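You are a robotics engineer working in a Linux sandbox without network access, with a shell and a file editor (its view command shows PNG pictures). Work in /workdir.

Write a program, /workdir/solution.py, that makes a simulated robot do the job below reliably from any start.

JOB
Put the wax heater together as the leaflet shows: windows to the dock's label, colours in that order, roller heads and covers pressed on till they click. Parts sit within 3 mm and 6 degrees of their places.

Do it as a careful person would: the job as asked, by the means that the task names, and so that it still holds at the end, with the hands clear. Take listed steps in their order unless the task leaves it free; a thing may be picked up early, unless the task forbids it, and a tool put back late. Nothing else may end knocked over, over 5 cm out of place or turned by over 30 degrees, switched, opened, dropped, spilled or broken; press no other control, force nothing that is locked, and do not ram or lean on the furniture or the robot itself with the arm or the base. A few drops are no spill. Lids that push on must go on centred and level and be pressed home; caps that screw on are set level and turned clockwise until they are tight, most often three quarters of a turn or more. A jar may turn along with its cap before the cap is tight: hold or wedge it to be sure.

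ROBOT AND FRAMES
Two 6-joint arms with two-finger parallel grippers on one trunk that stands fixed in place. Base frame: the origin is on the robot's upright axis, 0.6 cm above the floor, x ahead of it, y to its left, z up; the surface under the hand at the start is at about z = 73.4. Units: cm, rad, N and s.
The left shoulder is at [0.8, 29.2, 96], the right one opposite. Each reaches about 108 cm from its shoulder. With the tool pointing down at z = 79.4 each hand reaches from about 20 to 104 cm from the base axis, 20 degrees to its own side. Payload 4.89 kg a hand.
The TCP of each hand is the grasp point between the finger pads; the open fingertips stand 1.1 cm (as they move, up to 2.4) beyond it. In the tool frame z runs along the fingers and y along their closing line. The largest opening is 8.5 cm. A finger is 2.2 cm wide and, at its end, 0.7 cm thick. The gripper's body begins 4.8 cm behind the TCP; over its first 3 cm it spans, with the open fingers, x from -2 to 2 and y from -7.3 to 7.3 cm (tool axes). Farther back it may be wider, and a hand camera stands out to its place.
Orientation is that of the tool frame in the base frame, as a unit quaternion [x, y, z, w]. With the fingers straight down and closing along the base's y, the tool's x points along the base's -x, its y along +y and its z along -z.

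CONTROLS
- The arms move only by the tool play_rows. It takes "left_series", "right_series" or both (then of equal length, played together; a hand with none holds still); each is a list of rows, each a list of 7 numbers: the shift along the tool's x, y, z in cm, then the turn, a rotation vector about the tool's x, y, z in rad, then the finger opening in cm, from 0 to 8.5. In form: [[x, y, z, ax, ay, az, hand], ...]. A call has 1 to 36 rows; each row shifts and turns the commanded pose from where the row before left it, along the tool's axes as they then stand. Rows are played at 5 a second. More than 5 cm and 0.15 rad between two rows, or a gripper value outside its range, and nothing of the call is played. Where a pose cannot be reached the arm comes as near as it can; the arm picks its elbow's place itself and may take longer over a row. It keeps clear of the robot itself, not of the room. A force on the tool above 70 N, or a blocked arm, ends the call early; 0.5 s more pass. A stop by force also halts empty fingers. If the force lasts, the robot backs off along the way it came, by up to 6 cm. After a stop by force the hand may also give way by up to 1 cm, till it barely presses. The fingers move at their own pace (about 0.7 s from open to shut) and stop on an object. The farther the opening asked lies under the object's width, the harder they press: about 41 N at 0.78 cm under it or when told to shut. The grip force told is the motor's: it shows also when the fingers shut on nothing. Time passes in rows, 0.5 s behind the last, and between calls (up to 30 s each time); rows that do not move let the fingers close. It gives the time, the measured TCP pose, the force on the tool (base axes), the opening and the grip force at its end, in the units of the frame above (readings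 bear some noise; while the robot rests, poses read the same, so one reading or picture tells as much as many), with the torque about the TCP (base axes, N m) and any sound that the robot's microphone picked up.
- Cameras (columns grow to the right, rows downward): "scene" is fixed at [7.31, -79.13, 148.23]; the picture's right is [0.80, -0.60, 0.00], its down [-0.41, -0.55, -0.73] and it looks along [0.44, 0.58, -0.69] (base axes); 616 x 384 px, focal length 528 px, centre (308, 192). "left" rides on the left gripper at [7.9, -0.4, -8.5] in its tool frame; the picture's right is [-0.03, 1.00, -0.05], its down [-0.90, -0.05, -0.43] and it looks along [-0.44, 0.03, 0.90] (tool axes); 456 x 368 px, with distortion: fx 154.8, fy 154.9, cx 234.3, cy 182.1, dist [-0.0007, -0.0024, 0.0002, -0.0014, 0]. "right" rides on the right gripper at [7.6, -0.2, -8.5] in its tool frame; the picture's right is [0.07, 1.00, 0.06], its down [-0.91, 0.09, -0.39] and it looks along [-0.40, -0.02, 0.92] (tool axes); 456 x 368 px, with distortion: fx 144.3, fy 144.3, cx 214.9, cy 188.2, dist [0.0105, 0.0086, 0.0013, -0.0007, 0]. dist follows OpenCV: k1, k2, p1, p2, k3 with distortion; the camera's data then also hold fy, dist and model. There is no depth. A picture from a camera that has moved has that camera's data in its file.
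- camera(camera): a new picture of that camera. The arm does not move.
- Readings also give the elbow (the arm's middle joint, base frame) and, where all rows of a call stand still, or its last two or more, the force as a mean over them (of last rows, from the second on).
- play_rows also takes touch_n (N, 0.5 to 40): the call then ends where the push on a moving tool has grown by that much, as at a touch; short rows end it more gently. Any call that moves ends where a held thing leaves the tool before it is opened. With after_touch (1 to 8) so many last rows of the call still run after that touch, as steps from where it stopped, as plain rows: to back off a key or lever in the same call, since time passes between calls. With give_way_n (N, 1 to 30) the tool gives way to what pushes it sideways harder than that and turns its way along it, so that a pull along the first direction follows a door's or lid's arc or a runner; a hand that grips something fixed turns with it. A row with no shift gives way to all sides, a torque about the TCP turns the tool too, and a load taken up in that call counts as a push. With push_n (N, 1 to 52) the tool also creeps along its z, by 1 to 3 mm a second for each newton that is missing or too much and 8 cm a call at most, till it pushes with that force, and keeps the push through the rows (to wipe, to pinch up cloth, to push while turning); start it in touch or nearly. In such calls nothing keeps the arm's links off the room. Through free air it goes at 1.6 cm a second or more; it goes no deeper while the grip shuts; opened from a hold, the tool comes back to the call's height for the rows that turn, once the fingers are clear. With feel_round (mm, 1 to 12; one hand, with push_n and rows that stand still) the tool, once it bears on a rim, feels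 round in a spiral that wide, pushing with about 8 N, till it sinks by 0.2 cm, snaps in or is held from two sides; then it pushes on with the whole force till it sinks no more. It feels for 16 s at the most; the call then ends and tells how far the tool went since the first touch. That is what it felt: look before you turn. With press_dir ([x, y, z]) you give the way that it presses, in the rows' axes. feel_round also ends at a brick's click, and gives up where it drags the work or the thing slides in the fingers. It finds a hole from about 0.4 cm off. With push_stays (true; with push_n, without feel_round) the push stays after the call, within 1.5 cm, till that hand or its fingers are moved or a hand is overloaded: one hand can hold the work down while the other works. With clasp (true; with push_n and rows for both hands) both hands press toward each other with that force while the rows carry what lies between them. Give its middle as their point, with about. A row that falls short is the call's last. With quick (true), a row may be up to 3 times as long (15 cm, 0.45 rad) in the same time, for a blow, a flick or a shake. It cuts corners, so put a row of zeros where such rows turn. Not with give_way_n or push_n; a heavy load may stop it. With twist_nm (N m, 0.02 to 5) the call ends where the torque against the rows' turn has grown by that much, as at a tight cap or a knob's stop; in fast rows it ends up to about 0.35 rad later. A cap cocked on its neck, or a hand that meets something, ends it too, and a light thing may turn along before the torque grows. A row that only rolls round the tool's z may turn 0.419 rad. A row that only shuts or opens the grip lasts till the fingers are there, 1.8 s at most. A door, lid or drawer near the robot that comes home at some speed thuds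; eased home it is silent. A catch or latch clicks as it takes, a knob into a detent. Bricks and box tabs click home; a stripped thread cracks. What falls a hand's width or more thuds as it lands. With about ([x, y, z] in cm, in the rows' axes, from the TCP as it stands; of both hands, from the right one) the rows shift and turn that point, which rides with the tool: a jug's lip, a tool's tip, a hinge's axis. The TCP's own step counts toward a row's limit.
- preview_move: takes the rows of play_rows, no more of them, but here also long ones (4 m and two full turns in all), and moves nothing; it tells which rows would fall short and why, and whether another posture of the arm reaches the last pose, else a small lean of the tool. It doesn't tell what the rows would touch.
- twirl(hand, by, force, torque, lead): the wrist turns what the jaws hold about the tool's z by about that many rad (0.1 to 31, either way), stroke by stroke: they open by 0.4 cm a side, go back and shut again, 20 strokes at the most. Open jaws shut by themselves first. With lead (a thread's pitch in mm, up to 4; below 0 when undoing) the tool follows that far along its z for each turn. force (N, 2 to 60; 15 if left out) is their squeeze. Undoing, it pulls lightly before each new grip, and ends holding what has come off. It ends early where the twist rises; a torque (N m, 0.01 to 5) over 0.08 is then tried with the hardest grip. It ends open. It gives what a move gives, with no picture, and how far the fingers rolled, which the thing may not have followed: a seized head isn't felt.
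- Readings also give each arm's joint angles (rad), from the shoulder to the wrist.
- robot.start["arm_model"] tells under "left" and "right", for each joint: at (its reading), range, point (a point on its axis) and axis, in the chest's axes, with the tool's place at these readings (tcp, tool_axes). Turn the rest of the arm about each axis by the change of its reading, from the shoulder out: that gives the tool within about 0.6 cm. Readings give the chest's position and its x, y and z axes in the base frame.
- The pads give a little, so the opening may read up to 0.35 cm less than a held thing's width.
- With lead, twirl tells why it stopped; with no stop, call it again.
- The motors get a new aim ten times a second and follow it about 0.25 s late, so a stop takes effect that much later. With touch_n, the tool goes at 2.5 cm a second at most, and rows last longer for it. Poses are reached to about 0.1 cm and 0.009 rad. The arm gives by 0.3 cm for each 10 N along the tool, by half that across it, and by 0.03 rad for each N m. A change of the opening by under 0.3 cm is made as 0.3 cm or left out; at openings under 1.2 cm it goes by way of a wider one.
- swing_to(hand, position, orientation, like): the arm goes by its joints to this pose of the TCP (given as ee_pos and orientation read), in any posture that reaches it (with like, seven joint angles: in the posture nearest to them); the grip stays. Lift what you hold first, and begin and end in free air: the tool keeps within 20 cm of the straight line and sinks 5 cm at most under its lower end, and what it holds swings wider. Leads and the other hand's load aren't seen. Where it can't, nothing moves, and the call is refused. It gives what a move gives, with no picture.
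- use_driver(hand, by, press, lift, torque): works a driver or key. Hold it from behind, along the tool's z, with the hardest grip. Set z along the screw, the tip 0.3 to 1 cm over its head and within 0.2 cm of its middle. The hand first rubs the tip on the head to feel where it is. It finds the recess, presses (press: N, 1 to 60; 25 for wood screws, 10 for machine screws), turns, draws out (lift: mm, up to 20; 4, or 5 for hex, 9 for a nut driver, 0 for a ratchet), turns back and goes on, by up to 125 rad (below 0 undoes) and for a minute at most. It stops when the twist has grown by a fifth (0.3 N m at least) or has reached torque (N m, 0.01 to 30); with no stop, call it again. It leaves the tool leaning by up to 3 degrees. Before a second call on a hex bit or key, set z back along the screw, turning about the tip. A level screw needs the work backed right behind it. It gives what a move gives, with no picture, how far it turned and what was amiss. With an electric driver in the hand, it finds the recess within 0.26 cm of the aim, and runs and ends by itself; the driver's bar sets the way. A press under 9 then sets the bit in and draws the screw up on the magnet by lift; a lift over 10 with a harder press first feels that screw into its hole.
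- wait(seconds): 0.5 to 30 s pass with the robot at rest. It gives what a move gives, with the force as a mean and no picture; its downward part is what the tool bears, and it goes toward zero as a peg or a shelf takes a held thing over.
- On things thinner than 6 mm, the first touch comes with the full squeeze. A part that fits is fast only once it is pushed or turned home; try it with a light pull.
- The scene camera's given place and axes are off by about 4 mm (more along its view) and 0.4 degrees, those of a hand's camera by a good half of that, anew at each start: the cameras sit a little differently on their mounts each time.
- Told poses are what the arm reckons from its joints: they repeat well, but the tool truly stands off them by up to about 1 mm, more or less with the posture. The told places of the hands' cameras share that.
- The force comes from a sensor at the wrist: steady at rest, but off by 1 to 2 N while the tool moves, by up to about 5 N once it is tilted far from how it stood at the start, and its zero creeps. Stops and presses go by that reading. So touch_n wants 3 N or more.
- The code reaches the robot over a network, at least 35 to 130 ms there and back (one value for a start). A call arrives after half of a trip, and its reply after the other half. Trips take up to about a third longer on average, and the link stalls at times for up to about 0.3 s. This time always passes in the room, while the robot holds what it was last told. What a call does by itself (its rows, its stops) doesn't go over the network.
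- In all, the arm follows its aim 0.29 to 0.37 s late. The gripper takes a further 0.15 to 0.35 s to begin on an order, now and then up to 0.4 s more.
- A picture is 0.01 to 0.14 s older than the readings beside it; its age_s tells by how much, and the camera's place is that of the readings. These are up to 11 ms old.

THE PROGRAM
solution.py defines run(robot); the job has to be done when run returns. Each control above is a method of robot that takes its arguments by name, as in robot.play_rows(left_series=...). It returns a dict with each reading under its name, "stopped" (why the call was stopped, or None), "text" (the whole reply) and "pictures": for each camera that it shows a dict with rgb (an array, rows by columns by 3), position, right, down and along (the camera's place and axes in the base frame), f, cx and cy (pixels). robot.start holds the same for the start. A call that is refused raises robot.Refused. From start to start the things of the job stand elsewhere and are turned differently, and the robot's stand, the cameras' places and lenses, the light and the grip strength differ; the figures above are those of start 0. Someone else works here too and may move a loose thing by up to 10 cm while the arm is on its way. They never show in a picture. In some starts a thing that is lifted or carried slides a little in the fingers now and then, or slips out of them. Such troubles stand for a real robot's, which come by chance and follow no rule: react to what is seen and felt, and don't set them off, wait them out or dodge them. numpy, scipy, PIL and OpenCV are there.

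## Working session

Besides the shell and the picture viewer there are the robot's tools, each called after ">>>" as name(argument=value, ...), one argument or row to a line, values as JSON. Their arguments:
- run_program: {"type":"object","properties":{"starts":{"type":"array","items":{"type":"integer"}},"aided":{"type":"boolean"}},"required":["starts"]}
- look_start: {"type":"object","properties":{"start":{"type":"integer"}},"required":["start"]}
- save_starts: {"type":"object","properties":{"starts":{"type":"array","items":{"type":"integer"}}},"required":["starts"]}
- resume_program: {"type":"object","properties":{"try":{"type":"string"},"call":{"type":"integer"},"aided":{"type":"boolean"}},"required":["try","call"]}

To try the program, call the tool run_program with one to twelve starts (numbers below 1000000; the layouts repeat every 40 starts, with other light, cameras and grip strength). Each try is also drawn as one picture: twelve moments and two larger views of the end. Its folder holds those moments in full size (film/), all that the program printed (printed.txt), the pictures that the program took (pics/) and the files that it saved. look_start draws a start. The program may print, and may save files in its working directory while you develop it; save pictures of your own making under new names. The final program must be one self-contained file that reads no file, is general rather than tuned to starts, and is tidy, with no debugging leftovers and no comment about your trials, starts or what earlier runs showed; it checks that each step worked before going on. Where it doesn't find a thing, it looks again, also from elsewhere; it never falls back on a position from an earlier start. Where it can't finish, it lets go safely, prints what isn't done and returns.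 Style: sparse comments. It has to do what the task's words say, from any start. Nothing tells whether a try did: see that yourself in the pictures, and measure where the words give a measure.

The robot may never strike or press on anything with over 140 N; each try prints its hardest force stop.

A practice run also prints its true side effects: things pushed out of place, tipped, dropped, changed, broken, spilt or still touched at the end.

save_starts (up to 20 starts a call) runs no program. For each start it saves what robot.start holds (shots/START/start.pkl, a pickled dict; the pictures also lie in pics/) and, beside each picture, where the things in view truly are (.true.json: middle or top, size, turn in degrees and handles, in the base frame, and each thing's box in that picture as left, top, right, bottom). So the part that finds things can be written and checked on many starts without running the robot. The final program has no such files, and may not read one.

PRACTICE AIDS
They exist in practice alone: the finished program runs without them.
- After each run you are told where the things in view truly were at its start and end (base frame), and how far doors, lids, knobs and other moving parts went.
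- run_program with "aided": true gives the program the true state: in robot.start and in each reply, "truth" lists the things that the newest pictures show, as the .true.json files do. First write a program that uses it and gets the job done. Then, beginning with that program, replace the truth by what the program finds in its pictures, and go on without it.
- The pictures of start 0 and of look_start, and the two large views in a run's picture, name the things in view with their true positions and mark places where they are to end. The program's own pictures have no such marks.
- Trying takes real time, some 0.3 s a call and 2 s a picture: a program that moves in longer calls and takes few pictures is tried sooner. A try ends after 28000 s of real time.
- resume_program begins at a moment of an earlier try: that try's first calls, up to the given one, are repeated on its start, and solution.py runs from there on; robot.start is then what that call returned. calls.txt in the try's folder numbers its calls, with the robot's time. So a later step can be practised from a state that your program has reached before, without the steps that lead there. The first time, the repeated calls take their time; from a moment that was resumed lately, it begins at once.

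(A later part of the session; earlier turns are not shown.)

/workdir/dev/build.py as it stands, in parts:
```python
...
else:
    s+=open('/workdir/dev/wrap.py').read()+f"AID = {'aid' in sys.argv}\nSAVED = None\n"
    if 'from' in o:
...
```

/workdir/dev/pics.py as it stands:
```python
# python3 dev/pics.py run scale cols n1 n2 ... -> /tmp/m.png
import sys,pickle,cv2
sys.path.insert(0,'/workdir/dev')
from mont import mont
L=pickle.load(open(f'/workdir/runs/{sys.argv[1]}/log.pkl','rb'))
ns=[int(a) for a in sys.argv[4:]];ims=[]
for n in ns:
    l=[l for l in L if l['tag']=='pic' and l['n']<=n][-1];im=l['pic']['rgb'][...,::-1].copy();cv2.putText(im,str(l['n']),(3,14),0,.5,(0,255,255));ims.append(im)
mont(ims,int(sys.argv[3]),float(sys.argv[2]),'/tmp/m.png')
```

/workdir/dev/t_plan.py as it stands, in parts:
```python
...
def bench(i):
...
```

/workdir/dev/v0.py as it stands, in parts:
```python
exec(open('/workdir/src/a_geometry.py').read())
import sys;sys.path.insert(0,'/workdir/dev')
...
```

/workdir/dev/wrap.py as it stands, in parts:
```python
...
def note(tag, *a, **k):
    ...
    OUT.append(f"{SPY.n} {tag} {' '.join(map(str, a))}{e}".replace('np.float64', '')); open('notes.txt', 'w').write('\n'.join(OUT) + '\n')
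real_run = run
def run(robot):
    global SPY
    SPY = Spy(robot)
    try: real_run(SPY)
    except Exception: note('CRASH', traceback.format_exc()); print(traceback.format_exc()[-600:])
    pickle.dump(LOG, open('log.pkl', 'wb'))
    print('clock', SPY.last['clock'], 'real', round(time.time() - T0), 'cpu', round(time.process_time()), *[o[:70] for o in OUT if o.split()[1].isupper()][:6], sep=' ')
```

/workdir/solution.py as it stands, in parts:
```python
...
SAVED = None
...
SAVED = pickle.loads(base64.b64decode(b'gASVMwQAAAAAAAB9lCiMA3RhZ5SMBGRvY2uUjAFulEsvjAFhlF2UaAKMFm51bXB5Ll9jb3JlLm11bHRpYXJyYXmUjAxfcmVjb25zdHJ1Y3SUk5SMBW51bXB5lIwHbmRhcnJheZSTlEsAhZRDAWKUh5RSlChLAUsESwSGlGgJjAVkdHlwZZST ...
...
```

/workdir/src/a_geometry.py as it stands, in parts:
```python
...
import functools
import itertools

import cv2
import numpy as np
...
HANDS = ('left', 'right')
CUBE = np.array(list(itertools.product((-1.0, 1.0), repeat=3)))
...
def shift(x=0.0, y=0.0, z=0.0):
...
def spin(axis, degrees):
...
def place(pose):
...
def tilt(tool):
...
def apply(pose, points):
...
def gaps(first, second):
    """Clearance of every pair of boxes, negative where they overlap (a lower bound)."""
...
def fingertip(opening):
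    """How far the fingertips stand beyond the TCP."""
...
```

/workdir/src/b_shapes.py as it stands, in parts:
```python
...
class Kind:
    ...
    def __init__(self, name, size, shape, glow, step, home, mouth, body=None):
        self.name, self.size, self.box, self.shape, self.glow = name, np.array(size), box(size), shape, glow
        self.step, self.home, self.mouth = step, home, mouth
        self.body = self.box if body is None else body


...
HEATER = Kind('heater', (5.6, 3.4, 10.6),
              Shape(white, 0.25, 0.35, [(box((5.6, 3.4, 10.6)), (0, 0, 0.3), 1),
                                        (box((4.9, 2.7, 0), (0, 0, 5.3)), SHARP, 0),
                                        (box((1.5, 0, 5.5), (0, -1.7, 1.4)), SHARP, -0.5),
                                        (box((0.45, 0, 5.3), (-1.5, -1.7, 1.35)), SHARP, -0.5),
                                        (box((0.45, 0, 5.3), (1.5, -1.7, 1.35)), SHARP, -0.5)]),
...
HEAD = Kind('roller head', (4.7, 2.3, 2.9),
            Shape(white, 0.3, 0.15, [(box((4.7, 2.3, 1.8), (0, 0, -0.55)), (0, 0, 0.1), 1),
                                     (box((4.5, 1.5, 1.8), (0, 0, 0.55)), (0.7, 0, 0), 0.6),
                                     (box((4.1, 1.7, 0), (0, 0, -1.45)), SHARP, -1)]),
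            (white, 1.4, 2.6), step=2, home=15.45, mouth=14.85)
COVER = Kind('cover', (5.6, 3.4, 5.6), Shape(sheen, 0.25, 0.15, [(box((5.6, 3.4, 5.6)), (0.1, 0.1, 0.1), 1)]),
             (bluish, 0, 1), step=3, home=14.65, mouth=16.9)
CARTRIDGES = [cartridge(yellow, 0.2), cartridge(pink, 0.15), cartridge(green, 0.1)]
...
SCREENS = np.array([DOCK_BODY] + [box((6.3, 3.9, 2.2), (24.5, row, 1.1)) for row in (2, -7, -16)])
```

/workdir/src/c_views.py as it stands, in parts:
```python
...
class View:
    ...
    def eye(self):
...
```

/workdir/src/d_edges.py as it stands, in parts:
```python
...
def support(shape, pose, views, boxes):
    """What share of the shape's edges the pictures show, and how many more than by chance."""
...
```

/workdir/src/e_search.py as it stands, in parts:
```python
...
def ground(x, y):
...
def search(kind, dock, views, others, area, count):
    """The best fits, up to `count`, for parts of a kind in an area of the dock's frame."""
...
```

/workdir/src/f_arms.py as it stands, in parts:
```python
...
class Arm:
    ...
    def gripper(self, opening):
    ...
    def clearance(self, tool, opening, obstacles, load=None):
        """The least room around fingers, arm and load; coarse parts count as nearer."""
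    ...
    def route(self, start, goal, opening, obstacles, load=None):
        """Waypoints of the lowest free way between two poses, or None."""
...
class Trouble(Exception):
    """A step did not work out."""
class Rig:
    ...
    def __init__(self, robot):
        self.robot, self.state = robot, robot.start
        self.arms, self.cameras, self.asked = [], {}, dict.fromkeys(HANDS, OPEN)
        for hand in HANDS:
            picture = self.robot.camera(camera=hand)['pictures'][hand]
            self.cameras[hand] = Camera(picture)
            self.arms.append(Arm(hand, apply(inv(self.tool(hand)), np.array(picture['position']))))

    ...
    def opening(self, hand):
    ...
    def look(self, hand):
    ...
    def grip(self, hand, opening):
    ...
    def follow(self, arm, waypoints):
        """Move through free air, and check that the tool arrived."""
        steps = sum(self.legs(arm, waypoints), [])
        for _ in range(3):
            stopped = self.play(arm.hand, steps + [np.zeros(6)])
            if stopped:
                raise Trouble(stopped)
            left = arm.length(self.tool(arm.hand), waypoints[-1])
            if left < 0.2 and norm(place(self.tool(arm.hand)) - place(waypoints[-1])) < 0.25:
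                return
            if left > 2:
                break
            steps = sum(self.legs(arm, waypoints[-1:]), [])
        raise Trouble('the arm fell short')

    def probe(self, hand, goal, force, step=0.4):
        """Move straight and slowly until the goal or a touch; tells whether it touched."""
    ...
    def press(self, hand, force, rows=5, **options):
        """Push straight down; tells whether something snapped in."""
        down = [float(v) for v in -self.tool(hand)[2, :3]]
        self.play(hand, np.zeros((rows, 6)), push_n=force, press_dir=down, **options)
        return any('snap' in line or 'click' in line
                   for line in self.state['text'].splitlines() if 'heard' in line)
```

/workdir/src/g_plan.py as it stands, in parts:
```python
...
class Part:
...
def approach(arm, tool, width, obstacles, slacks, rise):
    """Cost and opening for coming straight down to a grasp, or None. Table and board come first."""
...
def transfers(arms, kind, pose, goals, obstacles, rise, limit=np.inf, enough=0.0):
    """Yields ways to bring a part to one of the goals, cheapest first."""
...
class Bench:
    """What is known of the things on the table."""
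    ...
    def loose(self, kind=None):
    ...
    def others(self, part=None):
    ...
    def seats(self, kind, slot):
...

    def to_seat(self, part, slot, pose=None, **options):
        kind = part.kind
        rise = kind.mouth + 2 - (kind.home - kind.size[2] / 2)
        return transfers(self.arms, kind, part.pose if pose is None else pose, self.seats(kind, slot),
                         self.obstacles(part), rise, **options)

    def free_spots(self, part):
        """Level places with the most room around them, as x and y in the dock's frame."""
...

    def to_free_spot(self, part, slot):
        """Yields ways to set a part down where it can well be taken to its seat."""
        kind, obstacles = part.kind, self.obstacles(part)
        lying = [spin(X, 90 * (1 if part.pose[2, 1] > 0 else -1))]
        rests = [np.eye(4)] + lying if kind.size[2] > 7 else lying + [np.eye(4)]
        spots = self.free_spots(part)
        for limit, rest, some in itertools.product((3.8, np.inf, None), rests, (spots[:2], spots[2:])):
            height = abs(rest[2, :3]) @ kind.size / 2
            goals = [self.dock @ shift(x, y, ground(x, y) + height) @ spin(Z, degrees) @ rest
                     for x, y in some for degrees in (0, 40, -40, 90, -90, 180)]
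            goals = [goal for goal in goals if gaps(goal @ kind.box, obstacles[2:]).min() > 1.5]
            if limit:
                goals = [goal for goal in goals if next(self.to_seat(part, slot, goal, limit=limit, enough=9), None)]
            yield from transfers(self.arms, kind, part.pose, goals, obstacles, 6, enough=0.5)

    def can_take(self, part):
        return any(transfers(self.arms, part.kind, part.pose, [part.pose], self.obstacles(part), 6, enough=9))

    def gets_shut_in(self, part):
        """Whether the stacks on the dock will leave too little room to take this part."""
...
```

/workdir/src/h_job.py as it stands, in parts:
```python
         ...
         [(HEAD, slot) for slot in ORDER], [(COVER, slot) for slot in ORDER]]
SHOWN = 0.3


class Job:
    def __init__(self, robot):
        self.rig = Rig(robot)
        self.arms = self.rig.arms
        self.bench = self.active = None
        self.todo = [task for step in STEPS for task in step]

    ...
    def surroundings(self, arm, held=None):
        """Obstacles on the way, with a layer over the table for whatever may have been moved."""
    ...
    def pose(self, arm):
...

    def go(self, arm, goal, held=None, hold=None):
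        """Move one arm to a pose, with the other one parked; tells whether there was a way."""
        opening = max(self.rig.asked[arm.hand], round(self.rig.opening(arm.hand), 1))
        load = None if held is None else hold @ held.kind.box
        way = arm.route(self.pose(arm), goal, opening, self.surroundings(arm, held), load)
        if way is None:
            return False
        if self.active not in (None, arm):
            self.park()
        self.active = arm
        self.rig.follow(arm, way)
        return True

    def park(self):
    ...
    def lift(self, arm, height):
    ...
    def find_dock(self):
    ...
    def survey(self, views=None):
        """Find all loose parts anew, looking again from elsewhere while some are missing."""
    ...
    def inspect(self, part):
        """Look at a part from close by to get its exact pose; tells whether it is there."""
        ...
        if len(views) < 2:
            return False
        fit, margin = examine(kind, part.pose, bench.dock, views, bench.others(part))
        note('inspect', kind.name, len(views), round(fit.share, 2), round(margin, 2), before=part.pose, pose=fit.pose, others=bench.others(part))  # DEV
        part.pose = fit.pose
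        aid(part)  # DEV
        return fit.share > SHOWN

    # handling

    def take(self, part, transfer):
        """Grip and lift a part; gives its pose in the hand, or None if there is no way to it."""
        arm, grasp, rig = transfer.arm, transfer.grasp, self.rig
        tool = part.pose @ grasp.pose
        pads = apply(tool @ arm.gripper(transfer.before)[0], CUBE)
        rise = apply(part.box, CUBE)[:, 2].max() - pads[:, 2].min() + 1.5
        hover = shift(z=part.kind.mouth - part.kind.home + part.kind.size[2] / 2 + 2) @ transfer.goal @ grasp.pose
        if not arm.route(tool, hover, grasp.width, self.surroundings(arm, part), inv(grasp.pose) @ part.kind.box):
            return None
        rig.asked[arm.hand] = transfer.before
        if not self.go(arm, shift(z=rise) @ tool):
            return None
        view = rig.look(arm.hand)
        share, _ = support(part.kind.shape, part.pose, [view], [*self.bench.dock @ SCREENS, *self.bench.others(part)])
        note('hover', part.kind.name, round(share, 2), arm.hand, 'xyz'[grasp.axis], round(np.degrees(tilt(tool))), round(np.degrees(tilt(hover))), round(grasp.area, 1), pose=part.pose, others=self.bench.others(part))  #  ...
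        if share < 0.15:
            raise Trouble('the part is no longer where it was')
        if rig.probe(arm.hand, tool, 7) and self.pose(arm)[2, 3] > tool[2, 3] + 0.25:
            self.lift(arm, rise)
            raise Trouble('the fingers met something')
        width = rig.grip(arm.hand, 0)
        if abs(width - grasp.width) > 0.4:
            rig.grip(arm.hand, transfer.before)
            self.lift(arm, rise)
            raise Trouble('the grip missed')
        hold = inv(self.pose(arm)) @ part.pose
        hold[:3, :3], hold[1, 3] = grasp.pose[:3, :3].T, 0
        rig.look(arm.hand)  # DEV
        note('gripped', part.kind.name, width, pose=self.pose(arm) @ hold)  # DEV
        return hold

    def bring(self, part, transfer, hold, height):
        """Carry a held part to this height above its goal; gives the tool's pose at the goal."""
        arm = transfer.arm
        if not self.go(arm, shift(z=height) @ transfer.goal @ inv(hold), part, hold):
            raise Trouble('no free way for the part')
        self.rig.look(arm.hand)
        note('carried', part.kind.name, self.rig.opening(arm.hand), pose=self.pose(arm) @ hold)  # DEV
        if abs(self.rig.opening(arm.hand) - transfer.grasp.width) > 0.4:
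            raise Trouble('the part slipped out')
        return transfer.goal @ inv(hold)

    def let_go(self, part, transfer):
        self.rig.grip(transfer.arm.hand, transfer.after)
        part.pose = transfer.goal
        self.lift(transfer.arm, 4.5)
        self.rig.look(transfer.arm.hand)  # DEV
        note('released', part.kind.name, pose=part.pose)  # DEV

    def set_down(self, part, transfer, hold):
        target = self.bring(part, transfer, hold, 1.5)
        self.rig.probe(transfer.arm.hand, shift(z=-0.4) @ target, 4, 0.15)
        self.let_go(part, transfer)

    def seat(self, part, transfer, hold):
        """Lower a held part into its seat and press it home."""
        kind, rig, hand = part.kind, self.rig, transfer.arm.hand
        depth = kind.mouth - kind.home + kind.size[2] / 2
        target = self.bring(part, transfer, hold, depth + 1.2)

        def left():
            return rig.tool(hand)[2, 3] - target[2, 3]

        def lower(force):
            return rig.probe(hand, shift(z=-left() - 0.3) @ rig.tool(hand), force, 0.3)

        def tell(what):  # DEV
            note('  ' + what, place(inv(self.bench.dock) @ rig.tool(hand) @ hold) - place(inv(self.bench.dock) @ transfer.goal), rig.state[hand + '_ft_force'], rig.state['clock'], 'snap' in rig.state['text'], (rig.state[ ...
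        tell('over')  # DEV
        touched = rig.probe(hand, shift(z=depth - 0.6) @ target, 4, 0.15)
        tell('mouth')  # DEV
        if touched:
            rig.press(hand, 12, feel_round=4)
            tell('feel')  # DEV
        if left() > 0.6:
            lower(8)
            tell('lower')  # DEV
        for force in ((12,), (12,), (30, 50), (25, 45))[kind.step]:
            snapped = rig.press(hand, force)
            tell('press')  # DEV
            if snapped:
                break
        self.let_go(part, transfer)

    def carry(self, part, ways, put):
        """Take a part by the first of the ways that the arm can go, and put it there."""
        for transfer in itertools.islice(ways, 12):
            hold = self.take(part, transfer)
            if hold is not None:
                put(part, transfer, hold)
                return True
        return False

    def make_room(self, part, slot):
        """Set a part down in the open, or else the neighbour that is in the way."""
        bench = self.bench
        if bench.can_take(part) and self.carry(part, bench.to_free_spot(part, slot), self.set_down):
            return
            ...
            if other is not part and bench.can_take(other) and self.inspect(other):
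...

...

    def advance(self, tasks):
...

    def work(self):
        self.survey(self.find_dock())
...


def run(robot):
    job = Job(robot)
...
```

>>> resume_program(
  try="runs/011_start0",
  call=139,
  aided=true,
)

```text
start 0: the program ran to its end; ended at 412 s after 43 calls; force stops 0; side effects: wax cartridge2 is still touched; picture: runs/012_start0/film.png
truly, at the start (base frame, cm): cartridge heater middle [59.4, 2.5, 79.9], turned -46.0 degrees; yellow wax cartridge middle [39.0, -33.5, 80.2], turned 54.0 degrees; cartridge heater middle [56.6, 22.7, 79.9], turned -156.0 degrees; pink wax cartridge middle [53.8, -29.1, 80.2], turned 91.0 degrees; cartridge heater middle [49.8, 28.5, 78.7], turned 141.0 degrees; green wax cartridge middle [35.8, -29.8, 80.2], turned -88.0 degrees; roller head middle [37.7, 7.4, 75.8], turned 58.0 degrees; dust cover middle [32.3, -21.7, 76.3], turned 34.0 degrees; roller head middle [39.3, 15.9, 75.8], turned -78.0 degrees; dust cover middle [32.1, -37.0, 75.9], turned 177.0 degrees; roller head middle [33.2, 22.4, 75.8], turned -8.0 degrees; dust cover middle [36.9, -11.7, 76.3], turned 58.0 degrees; heater dock middle [50.8, -4.7, 76.4], turned -88.0 degrees; black job board middle [46.3, -4.9, 75.1], turned -88.0 degrees; pump head middle [64.9, -82.0, 80.2], turned -88.0 degrees; wax heater leaflet middle [79.1, -14.7, 86.7], turned -87.0 degrees
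truly, at the end (base frame, cm): cartridge heater middle [50.8, -4.7, 81.1], turned -88.0 degrees; yellow wax cartridge middle [39.0, -33.5, 80.2], turned 54.0 degrees; cartridge heater middle [50.5, 2.9, 81.1], turned -88.0 degrees; pink wax cartridge middle [53.8, -29.1, 80.2], turned 91.0 degrees; cartridge heater middle [51.0, -12.3, 81.1], turned -88.0 degrees; green wax cartridge middle [51.0, -12.3, 88.4], turned -88.0 degrees; roller head middle [37.7, 7.4, 75.8], turned 58.0 degrees; dust cover middle [32.3, -21.7, 76.3], turned 34.0 degrees; roller head middle [39.3, 15.9, 75.8], turned -78.0 degrees; dust cover middle [32.1, -37.0, 75.9], turned 177.0 degrees; roller head middle [33.2, 22.4, 75.8], turned -8.0 degrees; dust cover middle [36.9, -11.7, 76.3], turned 58.0 degrees; heater dock middle [50.8, -4.7, 76.4], turned -88.0 degrees; black job board middle [46.3, -4.9, 75.1], turned -88.0 degrees; wax heater leaflet middle [79.1, -14.7, 86.7], turned -87.0 degrees
(0, 0, 0) [-0.03 -0.02  0.01] [-0.12 -0.4  -1.6 ] [ 0.09 -0.1   0.01] stopped in row 13
(0.12, 0, 0) [0.11 0.06 0.01] [-0.03 -0.7  -1.6 ] [0.15 0.04 0.04] stopped in row 13
(-0.12, 0, 0) [-0.02  0.    0.02] [ 1.   -0.04 -1.1 ] [ 0.04 -0.14  0.01] stopped in row 13
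(0, 0.12, 0) [-0.08  0.1   0.01] [-0.72 -0.57 -2.2 ] [-0.02 -0.14  0.02] stopped in row 13
(0, -0.12, 0) [ 0.03 -0.02  0.01] [ 0.3  -0.01 -1.1 ] [ 0.07 -0.06  0.03] stopped in row 13
(0, 0, 1) [ 0.02 -0.02  0.01] [-0.14 -1.   -0.5 ] [0.17 0.02 0.01] stopped in row 14
(0, 0, -1) [0.06 0.01 0.01] [-0.23 -0.69 -1.  ] [ 0.06 -0.13  0.04] stopped in row 12
(0.25, 0, 0) [0.16 0.02 0.05] [-1.03 -0.66 -1.  ] [ 0.11 -0.06  0.06] stopped in row 13
(-0.25, 0, 0) [-0.17  0.04  0.09] [ 0.88 -0.64 -0.6 ] [ 0.05 -0.23  0.  ] stopped in row 12
(0, 0.25, 0) [-0.03  0.22  0.06] [-0.71 -0.27 -1.1 ] [-0.02 -0.16  0.04] stopped in row 13
(0, -0.25, 0) [ 0.06 -0.2   0.08] [-0.19  0.31 -1.2 ] [ 0.17 -0.13 -0.  ] stopped in row 13
8 [-0.06 -0.14  0.05] [-1.11 -0.16  6.3 ] [ 0.1  -0.09  0.03] 
12 [-0.1  -0.15  0.04] [-0.28  0.51  9.9 ] [ 0.23 -0.18  0.04] 
16 [-0.06 -0.11 -0.09] [-0.24  1.61 11.5 ] [ 0.27 -0.13  0.03] 
20 [-0.05 -0.13 -0.51] [-0.57  0.72 13.  ] [ 0.17 -0.1   0.05] 
25 [-0.02 -0.11 -1.49] [-0.07  0.7  13.2 ] [ 0.04 -0.    0.02] 
30 [-0.   -0.11 -2.97] [ 0.02  0.4  13.1 ] [ 0.12 -0.02  0.02] 
clock 412.2 real 356 cpu 1
```

```bash
cd /workdir; python3 dev/trace.py 011_start15 156 161 t | cut -c1-330; grep -E "carried|gripped|TROUB|HEARD" runs/011_start15/notes.txt | cut -c1-120 | tail -32;  python3 dev/pics.py 011_start15 1.1 2 313 315 317 319
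```

```text
156 r 10 {'touch_n': 7} p [24.55  2.02 10.98] z [0.002, 0.004, -1.0] y [0.007, -1.0, -0.004] F [0.2  0.78 0.8 ] M [-0.13  0.01  0.02] 4.27 350.0 
     ["right joints allow a turn about the tool's z of: [4.538, -1.396]"]
157 r 1 {} p [24.56  2.03 10.99] z [0.002, 0.004, -1.0] y [0.007, -1.0, -0.004] F [0.1  0.79 0.8 ] M [-0.08 -0.03  0.02] 2.33 352.1 
     ["right joints allow a turn about the tool's z of: [4.538, -1.396]"]
159 r 20 {} p [13.16  1.1  28.98] z [0.007, 0.004, -1.0] y [0.007, -1.0, -0.004] F [-0.26  0.34  0.7 ] M [-0.08 -0.04  0.02] 0.0 355.0 stopped in row 11 (right hand): the held thing left the tool; the commanded pose is now the measured one
     ["right joints allow a turn about the tool's z of: [4.363, -1.571]", 'heard: thud', 'stopped in row 11 (right hand): the held thing left the tool; the commanded pose is now the measured one']
160 r 15 {} p [ 41.03 -12.29  21.95] z [-0.0, -0.092, -0.996] y [-1.0, 0.004, -0.0] F [-0.38  0.15  0.  ] M [-0.06 -0.06  0.02] 8.52 358.7 
     ["right joints allow a turn about the tool's z of: [3.491, -2.443]"]
158 gripped pink cartridge 2.33 | true-est [-0.03 -0.07  0.04] yaw -0.9 tilt 0/0
159 HEARD ['heard: thud']
159 TROUBLE stopped in row 11 (right hand): the held thing left the tool; the commanded pose is now the measured one
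224 gripped yellow cartridge 2.28 | true-est [ 0.01 -0.05  0.04] yaw -0.4 tilt 0/0
227 carried yellow cartridge 2.28 | true-est [0.02 0.1  0.04] yaw -0.4 tilt 1/0
234 TROUBLE no part for this step is in sight
284 TROUBLE no part for this step is in sight
319 TROUBLE the pink cartridge is no longer where it was
355 TROUBLE the pink cartridge is no longer where it was
390 TROUBLE the pink cartridge is no longer where it was
425 TROUBLE the pink cartridge is no longer where it was
463 gripped roller head 4.68 | true-est [ 0.01 -0.03 -0.  ] yaw 0.5 tilt 90/90
464 HEARD ['heard: thud']
466 carried roller head 4.68 | true-est [ 0.01 -0.   -0.  ] yaw 0.3 tilt 0/0
484 gripped roller head 4.68 | true-est [ 0.07  0.03 -0.01] yaw 0.2 tilt 90/90
486 carried roller head 4.68 | true-est [-0.22 -0.06 -0.02] yaw 0.2 tilt 1/0
506 gripped roller head 4.68 | true-est [ 0.04  0.02 -0.  ] yaw -0.1 tilt 90/90
508 carried roller head 4.68 | true-est [ 0.04  0.   -0.01] yaw -0.2 tilt 90/90
529 gripped roller head 4.68 | true-est [ 0.01  0.01 -0.01] yaw -0.4 tilt 90/90
531 carried roller head 4.68 | true-est [ 0.02 -0.02  0.07] yaw 0.2 tilt 1/0
555 gripped cover 5.59 | true-est [ 0.02 -0.02  0.05] yaw -0.9 tilt 90/90
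557 carried cover 5.59 | true-est [-0.05 -0.01 -0.59] yaw -0.2 tilt 93/90
579 gripped cover 5.59 | true-est [0.03 0.   0.05] yaw -0.3 tilt 90/90
581 carried cover 5.59 | true-est [ 0.06 -0.03  0.05] yaw -0.2 tilt 0/0
595 TROUBLE the cover is no longer where it was
631 gripped cover 5.59 | true-est [0.04 0.03 0.04] yaw -0.2 tilt 90/90
633 TROUBLE stopped in row 4 (left hand): the force on the tool passed its limit at 71 N (the readings are from after th
676 gripped cover 5.59 | true-est [ 0.02 -0.03  0.05] yaw 0.3 tilt 90/90
678 carried cover 5.59 | true-est [ 0.01 -0.05  0.01] yaw 0.6 tilt 180/0
683 HEARD ['heard: thud']
698 gripped cover 5.59 | true-est [-0.05  0.08  0.05] yaw 0.1 tilt 90/90
700 carried cover 5.59 | true-est [ 0.04  0.04 -0.05] yaw -0.3 tilt 0/0
```

View /tmp/m.png

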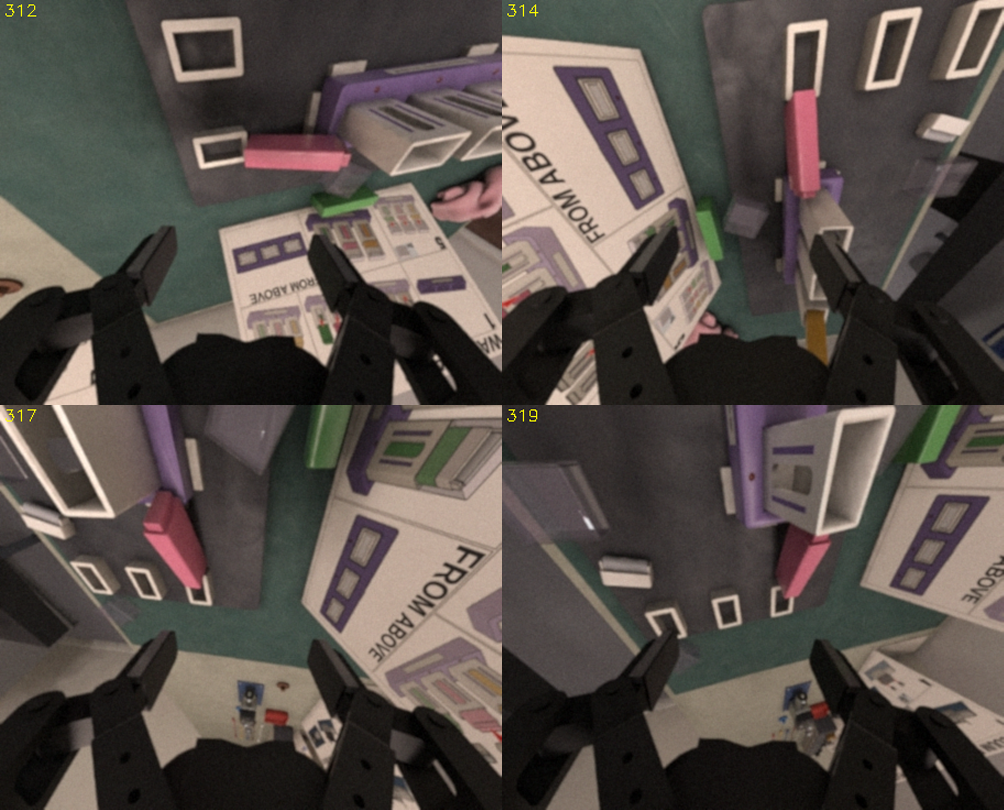

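```bash
cd /workdir; grep -vE "^move|^TRUE" runs/006_start0/printed.txt | cut -c1-170 | head -40; python3 - <<'E'
import re
s=open('src/h_job.py').read()
a=s.index('    # handling');b=s.index('    def make_room')
s=s[:a]+'''    # handling

    def take(self, part, transfer):
        """Grip a part; tells whether there was a way to it."""
        arm, grasp, rig = transfer.arm, transfer.grasp, self.rig
        tool = part.pose @ grasp.pose
        pads = apply(tool @ arm.gripper(transfer.before)[0], CUBE)
        rise = apply(part.box, CUBE)[:, 2].max() - pads[:, 2].min() + 1.5
        hover = shift(z=part.kind.depth + 2) @ transfer.goal @ grasp.pose
        if not arm.route(tool, hover, grasp.width, self.surroundings(arm, part), inv(grasp.pose) @ part.kind.box):
            return False
        rig.asked[arm.hand] = transfer.before
        if not self.go(arm, shift(z=rise) @ tool):
            return False
        view = rig.look(arm.hand)
        share, _ = support(part.kind.shape, part.pose, [view], [*self.bench.dock @ SCREENS, *self.bench.others(part)])
        note('hover', part.kind.name, round(share, 2), arm.hand, 'xyz'[grasp.axis], round(np.degrees(tilt(tool))), round(np.degrees(tilt(hover))), round(grasp.area, 1), pose=part.pose, others=self.bench.others(part))  # DEV
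        if share < 0.15:
            raise Trouble('the part is no longer where it was')
        if rig.probe(arm.hand, tool, 7) and self.pose(arm)[2, 3] > tool[2, 3] + 0.25:
            raise Trouble('the fingers met something')
        if abs(rig.grip(arm.hand, 0) - grasp.width) > 0.4:
            rig.grip(arm.hand, transfer.before)
            raise Trouble('the grip missed')
        self.held, self.hold = part, inv(self.pose(arm)) @ part.pose
        self.hold[:3, :3], self.hold[1, 3] = grasp.pose[:3, :3].T, 0
        rig.look(arm.hand)  # DEV
        note('gripped', part.kind.name, rig.opening(arm.hand), pose=self.pose(arm) @ self.hold)  # DEV
        return True

    def bring(self, goal, height):
        """Carry the held part to this height above a goal; gives the tool's pose at the goal."""
        arm = self.active
        if not self.go(arm, shift(z=height) @ goal @ inv(self.hold)):
            raise Trouble('no free way for the part')
        self.rig.look(arm.hand)
        note('carried', self.held.kind.name, self.rig.opening(arm.hand), pose=self.pose(arm) @ self.hold)  # DEV
        if self.rig.opening(arm.hand) < 1:
            raise Trouble('the part slipped out')
        return goal @ inv(self.hold)

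    def let_go(self, goal, opening):
        arm, part = self.active, self.held
        self.rig.grip(arm.hand, opening)
        part.pose, self.held = goal, None
        self.lift(arm, 4.5)
        self.rig.look(arm.hand)  # DEV
        note('released', part.kind.name, pose=part.pose)  # DEV

    def set_down(self, goal, opening):
        target = self.bring(goal, 1.5)
        self.rig.probe(self.active.hand, shift(z=-0.4) @ target, 4, 0.15)
        self.let_go(goal, opening)

    def seat(self, goal, opening):
        """Lower the held part into its seat and press it home."""
        part, kind, rig, hand = self.held, self.held.kind, self.rig, self.active.hand
        target = self.bring(goal, kind.depth + 1.2)
        rig.clicked = False

        def left():
            return rig.tool(hand)[2, 3] - target[2, 3]

        def tell(what):  # DEV
            note('  ' + what, place(inv(self.bench.dock) @ rig.tool(hand) @ self.hold) - place(inv(self.bench.dock) @ goal), rig.state[hand + '_ft_force'], rig.clicked, (rig.state['stopped'] or '')[:17])  # DEV
        tell('over')  # DEV
        rig.probe(hand, shift(z=kind.depth - 0.6) @ target, 4, 0.15)
        tell('mouth')  # DEV
        if left() > kind.depth - 0.3:
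            rig.press(hand, 15, feel_round=4)
            tell('feel')  # DEV
        if left() > kind.depth - 0.3 and kind is not HEAD:
            raise Trouble(f'the {kind.name} does not enter its seat')
        if left() > 1:
            rig.probe(hand, shift(z=-left() - 0.1) @ rig.tool(hand), 35 if kind.step == 1 else 12, 0.3)
            tell('lower')  # DEV
        for force in ((12, 30), (25, 40, 52), (30, 45, 52), (25, 38, 50))[kind.step]:
            if not rig.clicked:
                rig.press(hand, force)
                tell('press')  # DEV
            if kind.step < 2 and left() < 0.15:
                break
        home = rig.clicked or (kind.step < 2 and abs(left()) < 0.25)
        self.let_go(goal, opening)
        if not home:
            self.press_home(part)

    def press_home(self, part):
        """Press on a seated part with the shut fingers, and check its height by touch."""
        arm, rig, kind = self.active, self.rig, part.kind
        top = shift(z=kind.size[2] / 2) @ part.pose
        tools = (top @ spin(Z, yaw) @ spin(X, lean) @ spin(Y, 180) @ shift(z=-fingertip(0) - abs(lean) / 80)
                 for lean in (0, 10, -10, 20, -20) for yaw in (0, 180))
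        rig.asked[arm.hand] = 0
        for tool in tools:
            if arm.clearance(tool, 0, self.bench.obstacles(part)) > 0.3 and self.go(arm, shift(z=3) @ tool):
                rig.probe(arm.hand, shift(z=-0.6) @ tool, 5, 0.2)
                for force in (25, 40, 52)[:3 if kind.step else 1]:
                    if not rig.clicked:
                        rig.press(arm.hand, force)
                height = self.pose(arm)[2, 3] - tool[2, 3]
                note('PRESSED', kind.name, round(height, 2), rig.clicked)  # DEV
                self.lift(arm, 3)
                if rig.clicked or abs(height) < 0.35:
                    return
                break
        raise Trouble(f'the {kind.name} is not home')

    def carry(self, part, ways, put):
        """Take a part by the first of the ways that the arm can go, and put it there."""
        for transfer in itertools.islice(ways, 12):
            if self.take(part, transfer):
                put(transfer.goal, transfer.after)
                return True
        return False

    def put_aside(self):
        """Set the held part down in the open."""
        arm, part = self.active, self.held
        width, obstacles = round(self.rig.opening(arm.hand), 1), self.bench.obstacles(part)
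        goals = [goal for rest in self.bench.rests(part) for goal in self.bench.free_poses(part, rest, self.bench.free_spots(part))]
        for goal in sorted(goals, key=lambda goal: round(tilt(goal @ inv(self.hold)), 1)):
            way = approach(arm, goal @ inv(self.hold), width, obstacles, (1.4, 0.7), 6)
            if way and self.go(arm, shift(z=1.5) @ goal @ inv(self.hold)):
                return self.set_down(goal, way[1])
        self.set_down(part.pose, width + 0.9)

    def get_clear(self):
        """After a mishap, bring the hand up and empty it."""
        arm = self.active
        if arm:
            if self.rig.opening(arm.hand) < 1:
                self.held = None
            if self.held:
                self.put_aside()

'''+s[b:]
s=s.replace('''    def go(self, arm, goal, held=None, hold=None):''','''    def go(self, arm, goal):''')
s=s.replace('''        load = None if held is None else hold @ held.kind.box
        way = arm.route(self.pose(arm), goal, opening, self.surroundings(arm, held), load)''','''        load = self.hold @ self.held.kind.box if self.held else None
        way = arm.route(self.pose(arm), goal, opening, self.surroundings(arm, self.held), load)''')
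s=s.replace("self.bench = self.active = None","self.bench = self.active = self.held = self.hold = None")
a=s.index('    def work(self)');b=s.index('def run(robot)')
s=s[:a]+'''    def clear_the_dock(self):
        """Move away the parts that could no longer be taken once the stacks stand."""
        for _ in range(6):
            part = next(filter(self.bench.gets_shut_in, self.bench.loose()), None)
            if part is None or not self.inspect(part):
                return
            if self.bench.gets_shut_in(part):
                self.make_room(part, 1)

    def work(self):
        if not restore(self):  # DEV
            pass  # DEV
        mishaps, fresh = 0, self.bench is None
        if fresh:
            self.survey(self.find_dock())
        for _ in range(50):
            if not self.todo or mishaps > MISHAPS:
                break
            keep(self)  # DEV
            try:
                if fresh:
                    fresh = False
                    self.clear_the_dock()
                self.advance([task for task in self.todo if task[0].step == self.todo[0][0].step])
            except Trouble as trouble:
                note('TROUBLE', trouble)  # DEV
                mishaps += 1
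                self.get_clear()
                self.survey()
        self.park()


'''+s[b:]
s=s.replace("SHOWN = 0.3\n","SHOWN = 0.3\nMISHAPS = 3\n")
open('src/h_job.py','w').write(s)

s=open('src/g_plan.py').read()
a=s.index('    def to_free_spot');b=s.index('    def can_take')
s=s[:a]+'''    def rests(self, part):
        lying = [spin(X, 90 * (1 if part.pose[2, 1] > 0 else -1))]
        return [np.eye(4)] + lying if part.kind.size[2] > 7 else lying + [np.eye(4)]

    def free_poses(self, part, rest, spots):
        height, things = abs(rest[2, :3]) @ part.kind.size / 2, self.obstacles(part)[2:]
        poses = [self.dock @ shift(x, y, ground(x, y) + height) @ spin(Z, degrees) @ rest
                 for x, y in spots for degrees in (0, 40, -40, 90, -90, 180)]
        return [pose for pose in poses if gaps(pose @ part.kind.box, things).min() > 1.5]

    def to_free_spot(self, part, slot):
        """Yields ways to set a part down where it can well be taken to its seat."""
        spots = self.free_spots(part)
        for limit, rest, some in itertools.product((3.8, np.inf, None), self.rests(part), (spots[:2], spots[2:])):
            goals = self.free_poses(part, rest, some)
            if limit:
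                goals = [goal for goal in goals if next(self.to_seat(part, slot, goal, limit=limit, enough=9), None)]
            yield from transfers(self.arms, part.kind, part.pose, goals, self.obstacles(part), 6, enough=0.5)

'''+s[b:]
s=s.replace('''        kind = part.kind
        rise = kind.mouth + 2 - (kind.home - kind.size[2] / 2)
        return transfers(self.arms, kind, part.pose if pose is None else pose, self.seats(kind, slot),
                         self.obstacles(part), rise, **options)''','''        return transfers(self.arms, part.kind, part.pose if pose is None else pose, self.seats(part.kind, slot),
                         self.obstacles(part), part.kind.depth + 2, **options)''')
open('src/g_plan.py','w').write(s)

s=open('src/b_shapes.py').read()
s=s.replace("        self.step, self.home, self.mouth = step, home, mouth\n","        self.step, self.home, self.mouth, self.depth = step, home, mouth, mouth - home + size[2] / 2\n")
open('src/b_shapes.py','w').write(s)

s=open('src/f_arms.py').read()
s=s.replace('''        self.robot, self.state = robot, robot.start
''','''        self.robot, self.state, self.clicked = robot, robot.start, False
''')
s=s.replace('''**options)
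            if self.state['stopped']:''','''**options)
            self.clicked |= bool(re.search('heard.*(snap|click)', self.state['text']))
            if self.state['stopped']:''')
s=s.replace('''        """Push straight down; tells whether something snapped in."""''','''        """Push straight down."""''')
s=s.replace('''        return any('snap' in line or 'click' in line
                   for line in self.state['text'].splitlines() if 'heard' in line)
''','')
s=s.replace('''                raise Trouble(stopped)
''','''                raise Trouble(stopped)
            if norm(self.state[arm.hand + '_ft_force']) > 15:
                raise Trouble('the tool met something')
''')
open('src/f_arms.py','w').write(s)
s=open('src/a_geometry.py').read()
s=s.replace("import itertools\n","import itertools\nimport re\n")
open('src/a_geometry.py','w').write(s)

s=open('dev/wrap.py').read()
s=s.replace("real_run = run",'''KINDS = {k.name: k for k in (HEATER, HEAD, COVER, *CARTRIDGES)}
def keep(job):
    note('state', len(job.todo), dock=job.bench.dock, fixed=job.bench.fixed, cameras={h: dict(vars(c)) for h, c in job.rig.cameras.items()}, asked=dict(job.rig.asked),
         parts=[(p.kind.name, p.pose, p.slot) for p in job.bench.parts], todo=[(k.name, s) for k, s in job.todo], active=job.active and job.active.hand)
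def restore(job):
    S = SAVED
    if not S: return False
    job.bench = Bench(job.arms, S['dock'], None); job.bench.fixed = S['fixed']; job.rig.asked = S['asked']
    for h, c in S['cameras'].items(): vars(job.rig.cameras[h]).update(c)
    for k, P, s in S['parts']: job.bench.parts.append(Part(KINDS[k], P)); job.bench.parts[-1].slot = s
    job.todo = [(KINDS[k], s) for k, s in S['todo']]; job.active = S['active'] and job.arms[HANDS.index(S['active'])]
    note('dock', dock=S['dock'], cameras=S['cameras'])
    return True
real_run = run''')
s=s.replace("    try: real_run(SPY)","    if SAVED: SPY.start = SPY.last = SPY.wait(seconds=.5)\n    try: real_run(SPY)")
open('dev/wrap.py','w').write(s)
E
python3 dev/build.py aid
```

```text
x [-0.84710067 -0.18005681 -0.5       ]
travel [38.6 15.7 95.3] roll -0.7 [0.557, -0.145, 0.0, 2.426, 2.674, 1.925, 0.696] [-0.    0.03  0.07] 0.001 122.6
grip 0 4.67 41.0 [1.2, 1.0, 1.6] [38.53, 15.78, 77.23] 128.3 
travel [49.3 -4.8 97.6] roll 2.57 [0.873, 0.496, 0.0, 1.991, 3.311, 2.327, -2.574] [ 0.16  0.01 -0.05] 0.005 136.4
STOP stopped in row 7 (left hand): the force on the tool changed by as much as was asked; the commanded pose now lies on the row's line, as far along as the tool got
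touch [49.23, -4.81, 91.52] [2.6, 0.7, 2.2] [-0.08, 0.33, -0.15] 4.67 140.0 stopped in row 7 (left hand): the force on the tool changed by as much as was asked; the comma
push8 [49.22, -4.81, 91.5] [3.0, 1.0, 6.8] [-0.12, 0.25, -0.19] 4.67 142.0 
push15 [49.19, -4.8, 91.47] [2.9, 1.4, 13.2] [-0.15, 0.12, -0.19] 4.67 143.9 
push25 [49.14, -4.81, 91.25] [1.5, 2.1, 20.8] [-0.07, 0.09, -0.21] 4.67 145.7 
push35 [49.13, -4.84, 91.07] [1.8, 1.7, 34.2] [-0.04, -0.06, -0.16] 4.67 147.5 
push45 [49.12, -4.82, 90.66] [2.2, 2.0, 42.9] [0.07, -0.06, -0.2] 4.72 149.4 heard: snap
grip 5.8 5.81 0.1 [2.3, 0.9, 1.3] [49.1, -4.84, 90.69] 152.0 
travel [50.8 -4.8 99.6] roll -2.2 [0.6, 0.384, 0.0, 1.485, 1.871, 1.578, 2.204] [ 0.02 -0.01  0.03] 0.008 162.8
travel [50.8 -4.8 98.6] roll -0.6 [0.599, 0.393, 0.0, 1.504, 1.897, 1.571, 0.599] [ 0.    0.01 -0.1 ] 0.0 167.2
travel [ 45.  42. 108.] roll 0.35 [-0.356, -0.291, 0.0, 1.979, 1.686, 1.562, -0.361] [ 0.11  0.01 -0.1 ] 0.01 172.8
T 67.54056406021118
x [ 0.69468033 -0.43408445 -0.57357644]
travel [ 38.2 -12.5  95.2] roll -2.49 [0.19, 0.094, 0.0, 1.972, 1.592, 1.169, -2.494] [ 0.   -0.03  0.05] 0.004 177.4
grip 0 5.59 40.6 [-0.1, -0.2, 1.3] [38.13, -12.44, 77.27] 183.1 
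travel [ 49.9  -4.8 101.6] roll -2.74 [0.675, 0.216, 0.0, 2.206, 3.272, 2.08, -2.738] [-0.07 -0.01 -0.04] 0.003 189.1
STOP stopped in row 31 (right hand): the force on the tool changed by as much as was asked; the commanded pose now lies on the row's line, as far along as the tool got
touch [49.88, -4.8, 90.82] [-1.2, 0.6, -2.1] [-0.02, -0.41, -0.03] 5.59 197.6 stopped in row 31 (right hand): the force on the tool changed by as much as was asked; the c
push8 [49.84, -4.73, 90.79] [-1.5, -1.1, 8.5] [-0.17, -0.4, -0.05] 5.59 199.5 
push15 [49.84, -4.77, 90.77] [-2.0, 0.2, 15.0] [-0.1, -0.45, -0.05] 5.59 201.4 
push25 [49.81, -4.73, 90.66] [-1.6, -0.5, 22.4] [-0.28, -0.57, -0.12] 5.59 203.2 heard: snap
push35 [49.8, -4.71, 90.62] [-1.8, -1.2, 33.1] [-0.21, -0.63, -0.1] 5.59 205.1 
push45 [49.8, -4.75, 90.57] [-1.3, -0.2, 43.3] [-0.2, -0.9, -0.14] 5.59 206.9 
grip 6.7 6.67 0.1 [-1.5, 0.2, -2.6] [49.8, -4.75, 90.59] 209.9 
travel [50.8 -4.8 99.6] roll 2.0 [0.461, 0.234, 0.0, 1.689, 1.927, 1.569, 1.995] [-0.01  0.03 -0.01] 0.003 220.3
travel [50.8 -4.8 98.6] roll 0.46 [0.461, 0.244, 0.0, 1.705, 1.95, 1.569, 0.461] [ 0.01  0.03 -0.06] 0.002 224.7
travel [ 45. -42. 108.] roll -0.35 [-0.354, -0.297, 0.0, 1.983, 1.686, 1.562, -0.356] [-0.06  0.04 -0.08] 0.009 229.8
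T 134.94426345825195
1437 lines
```

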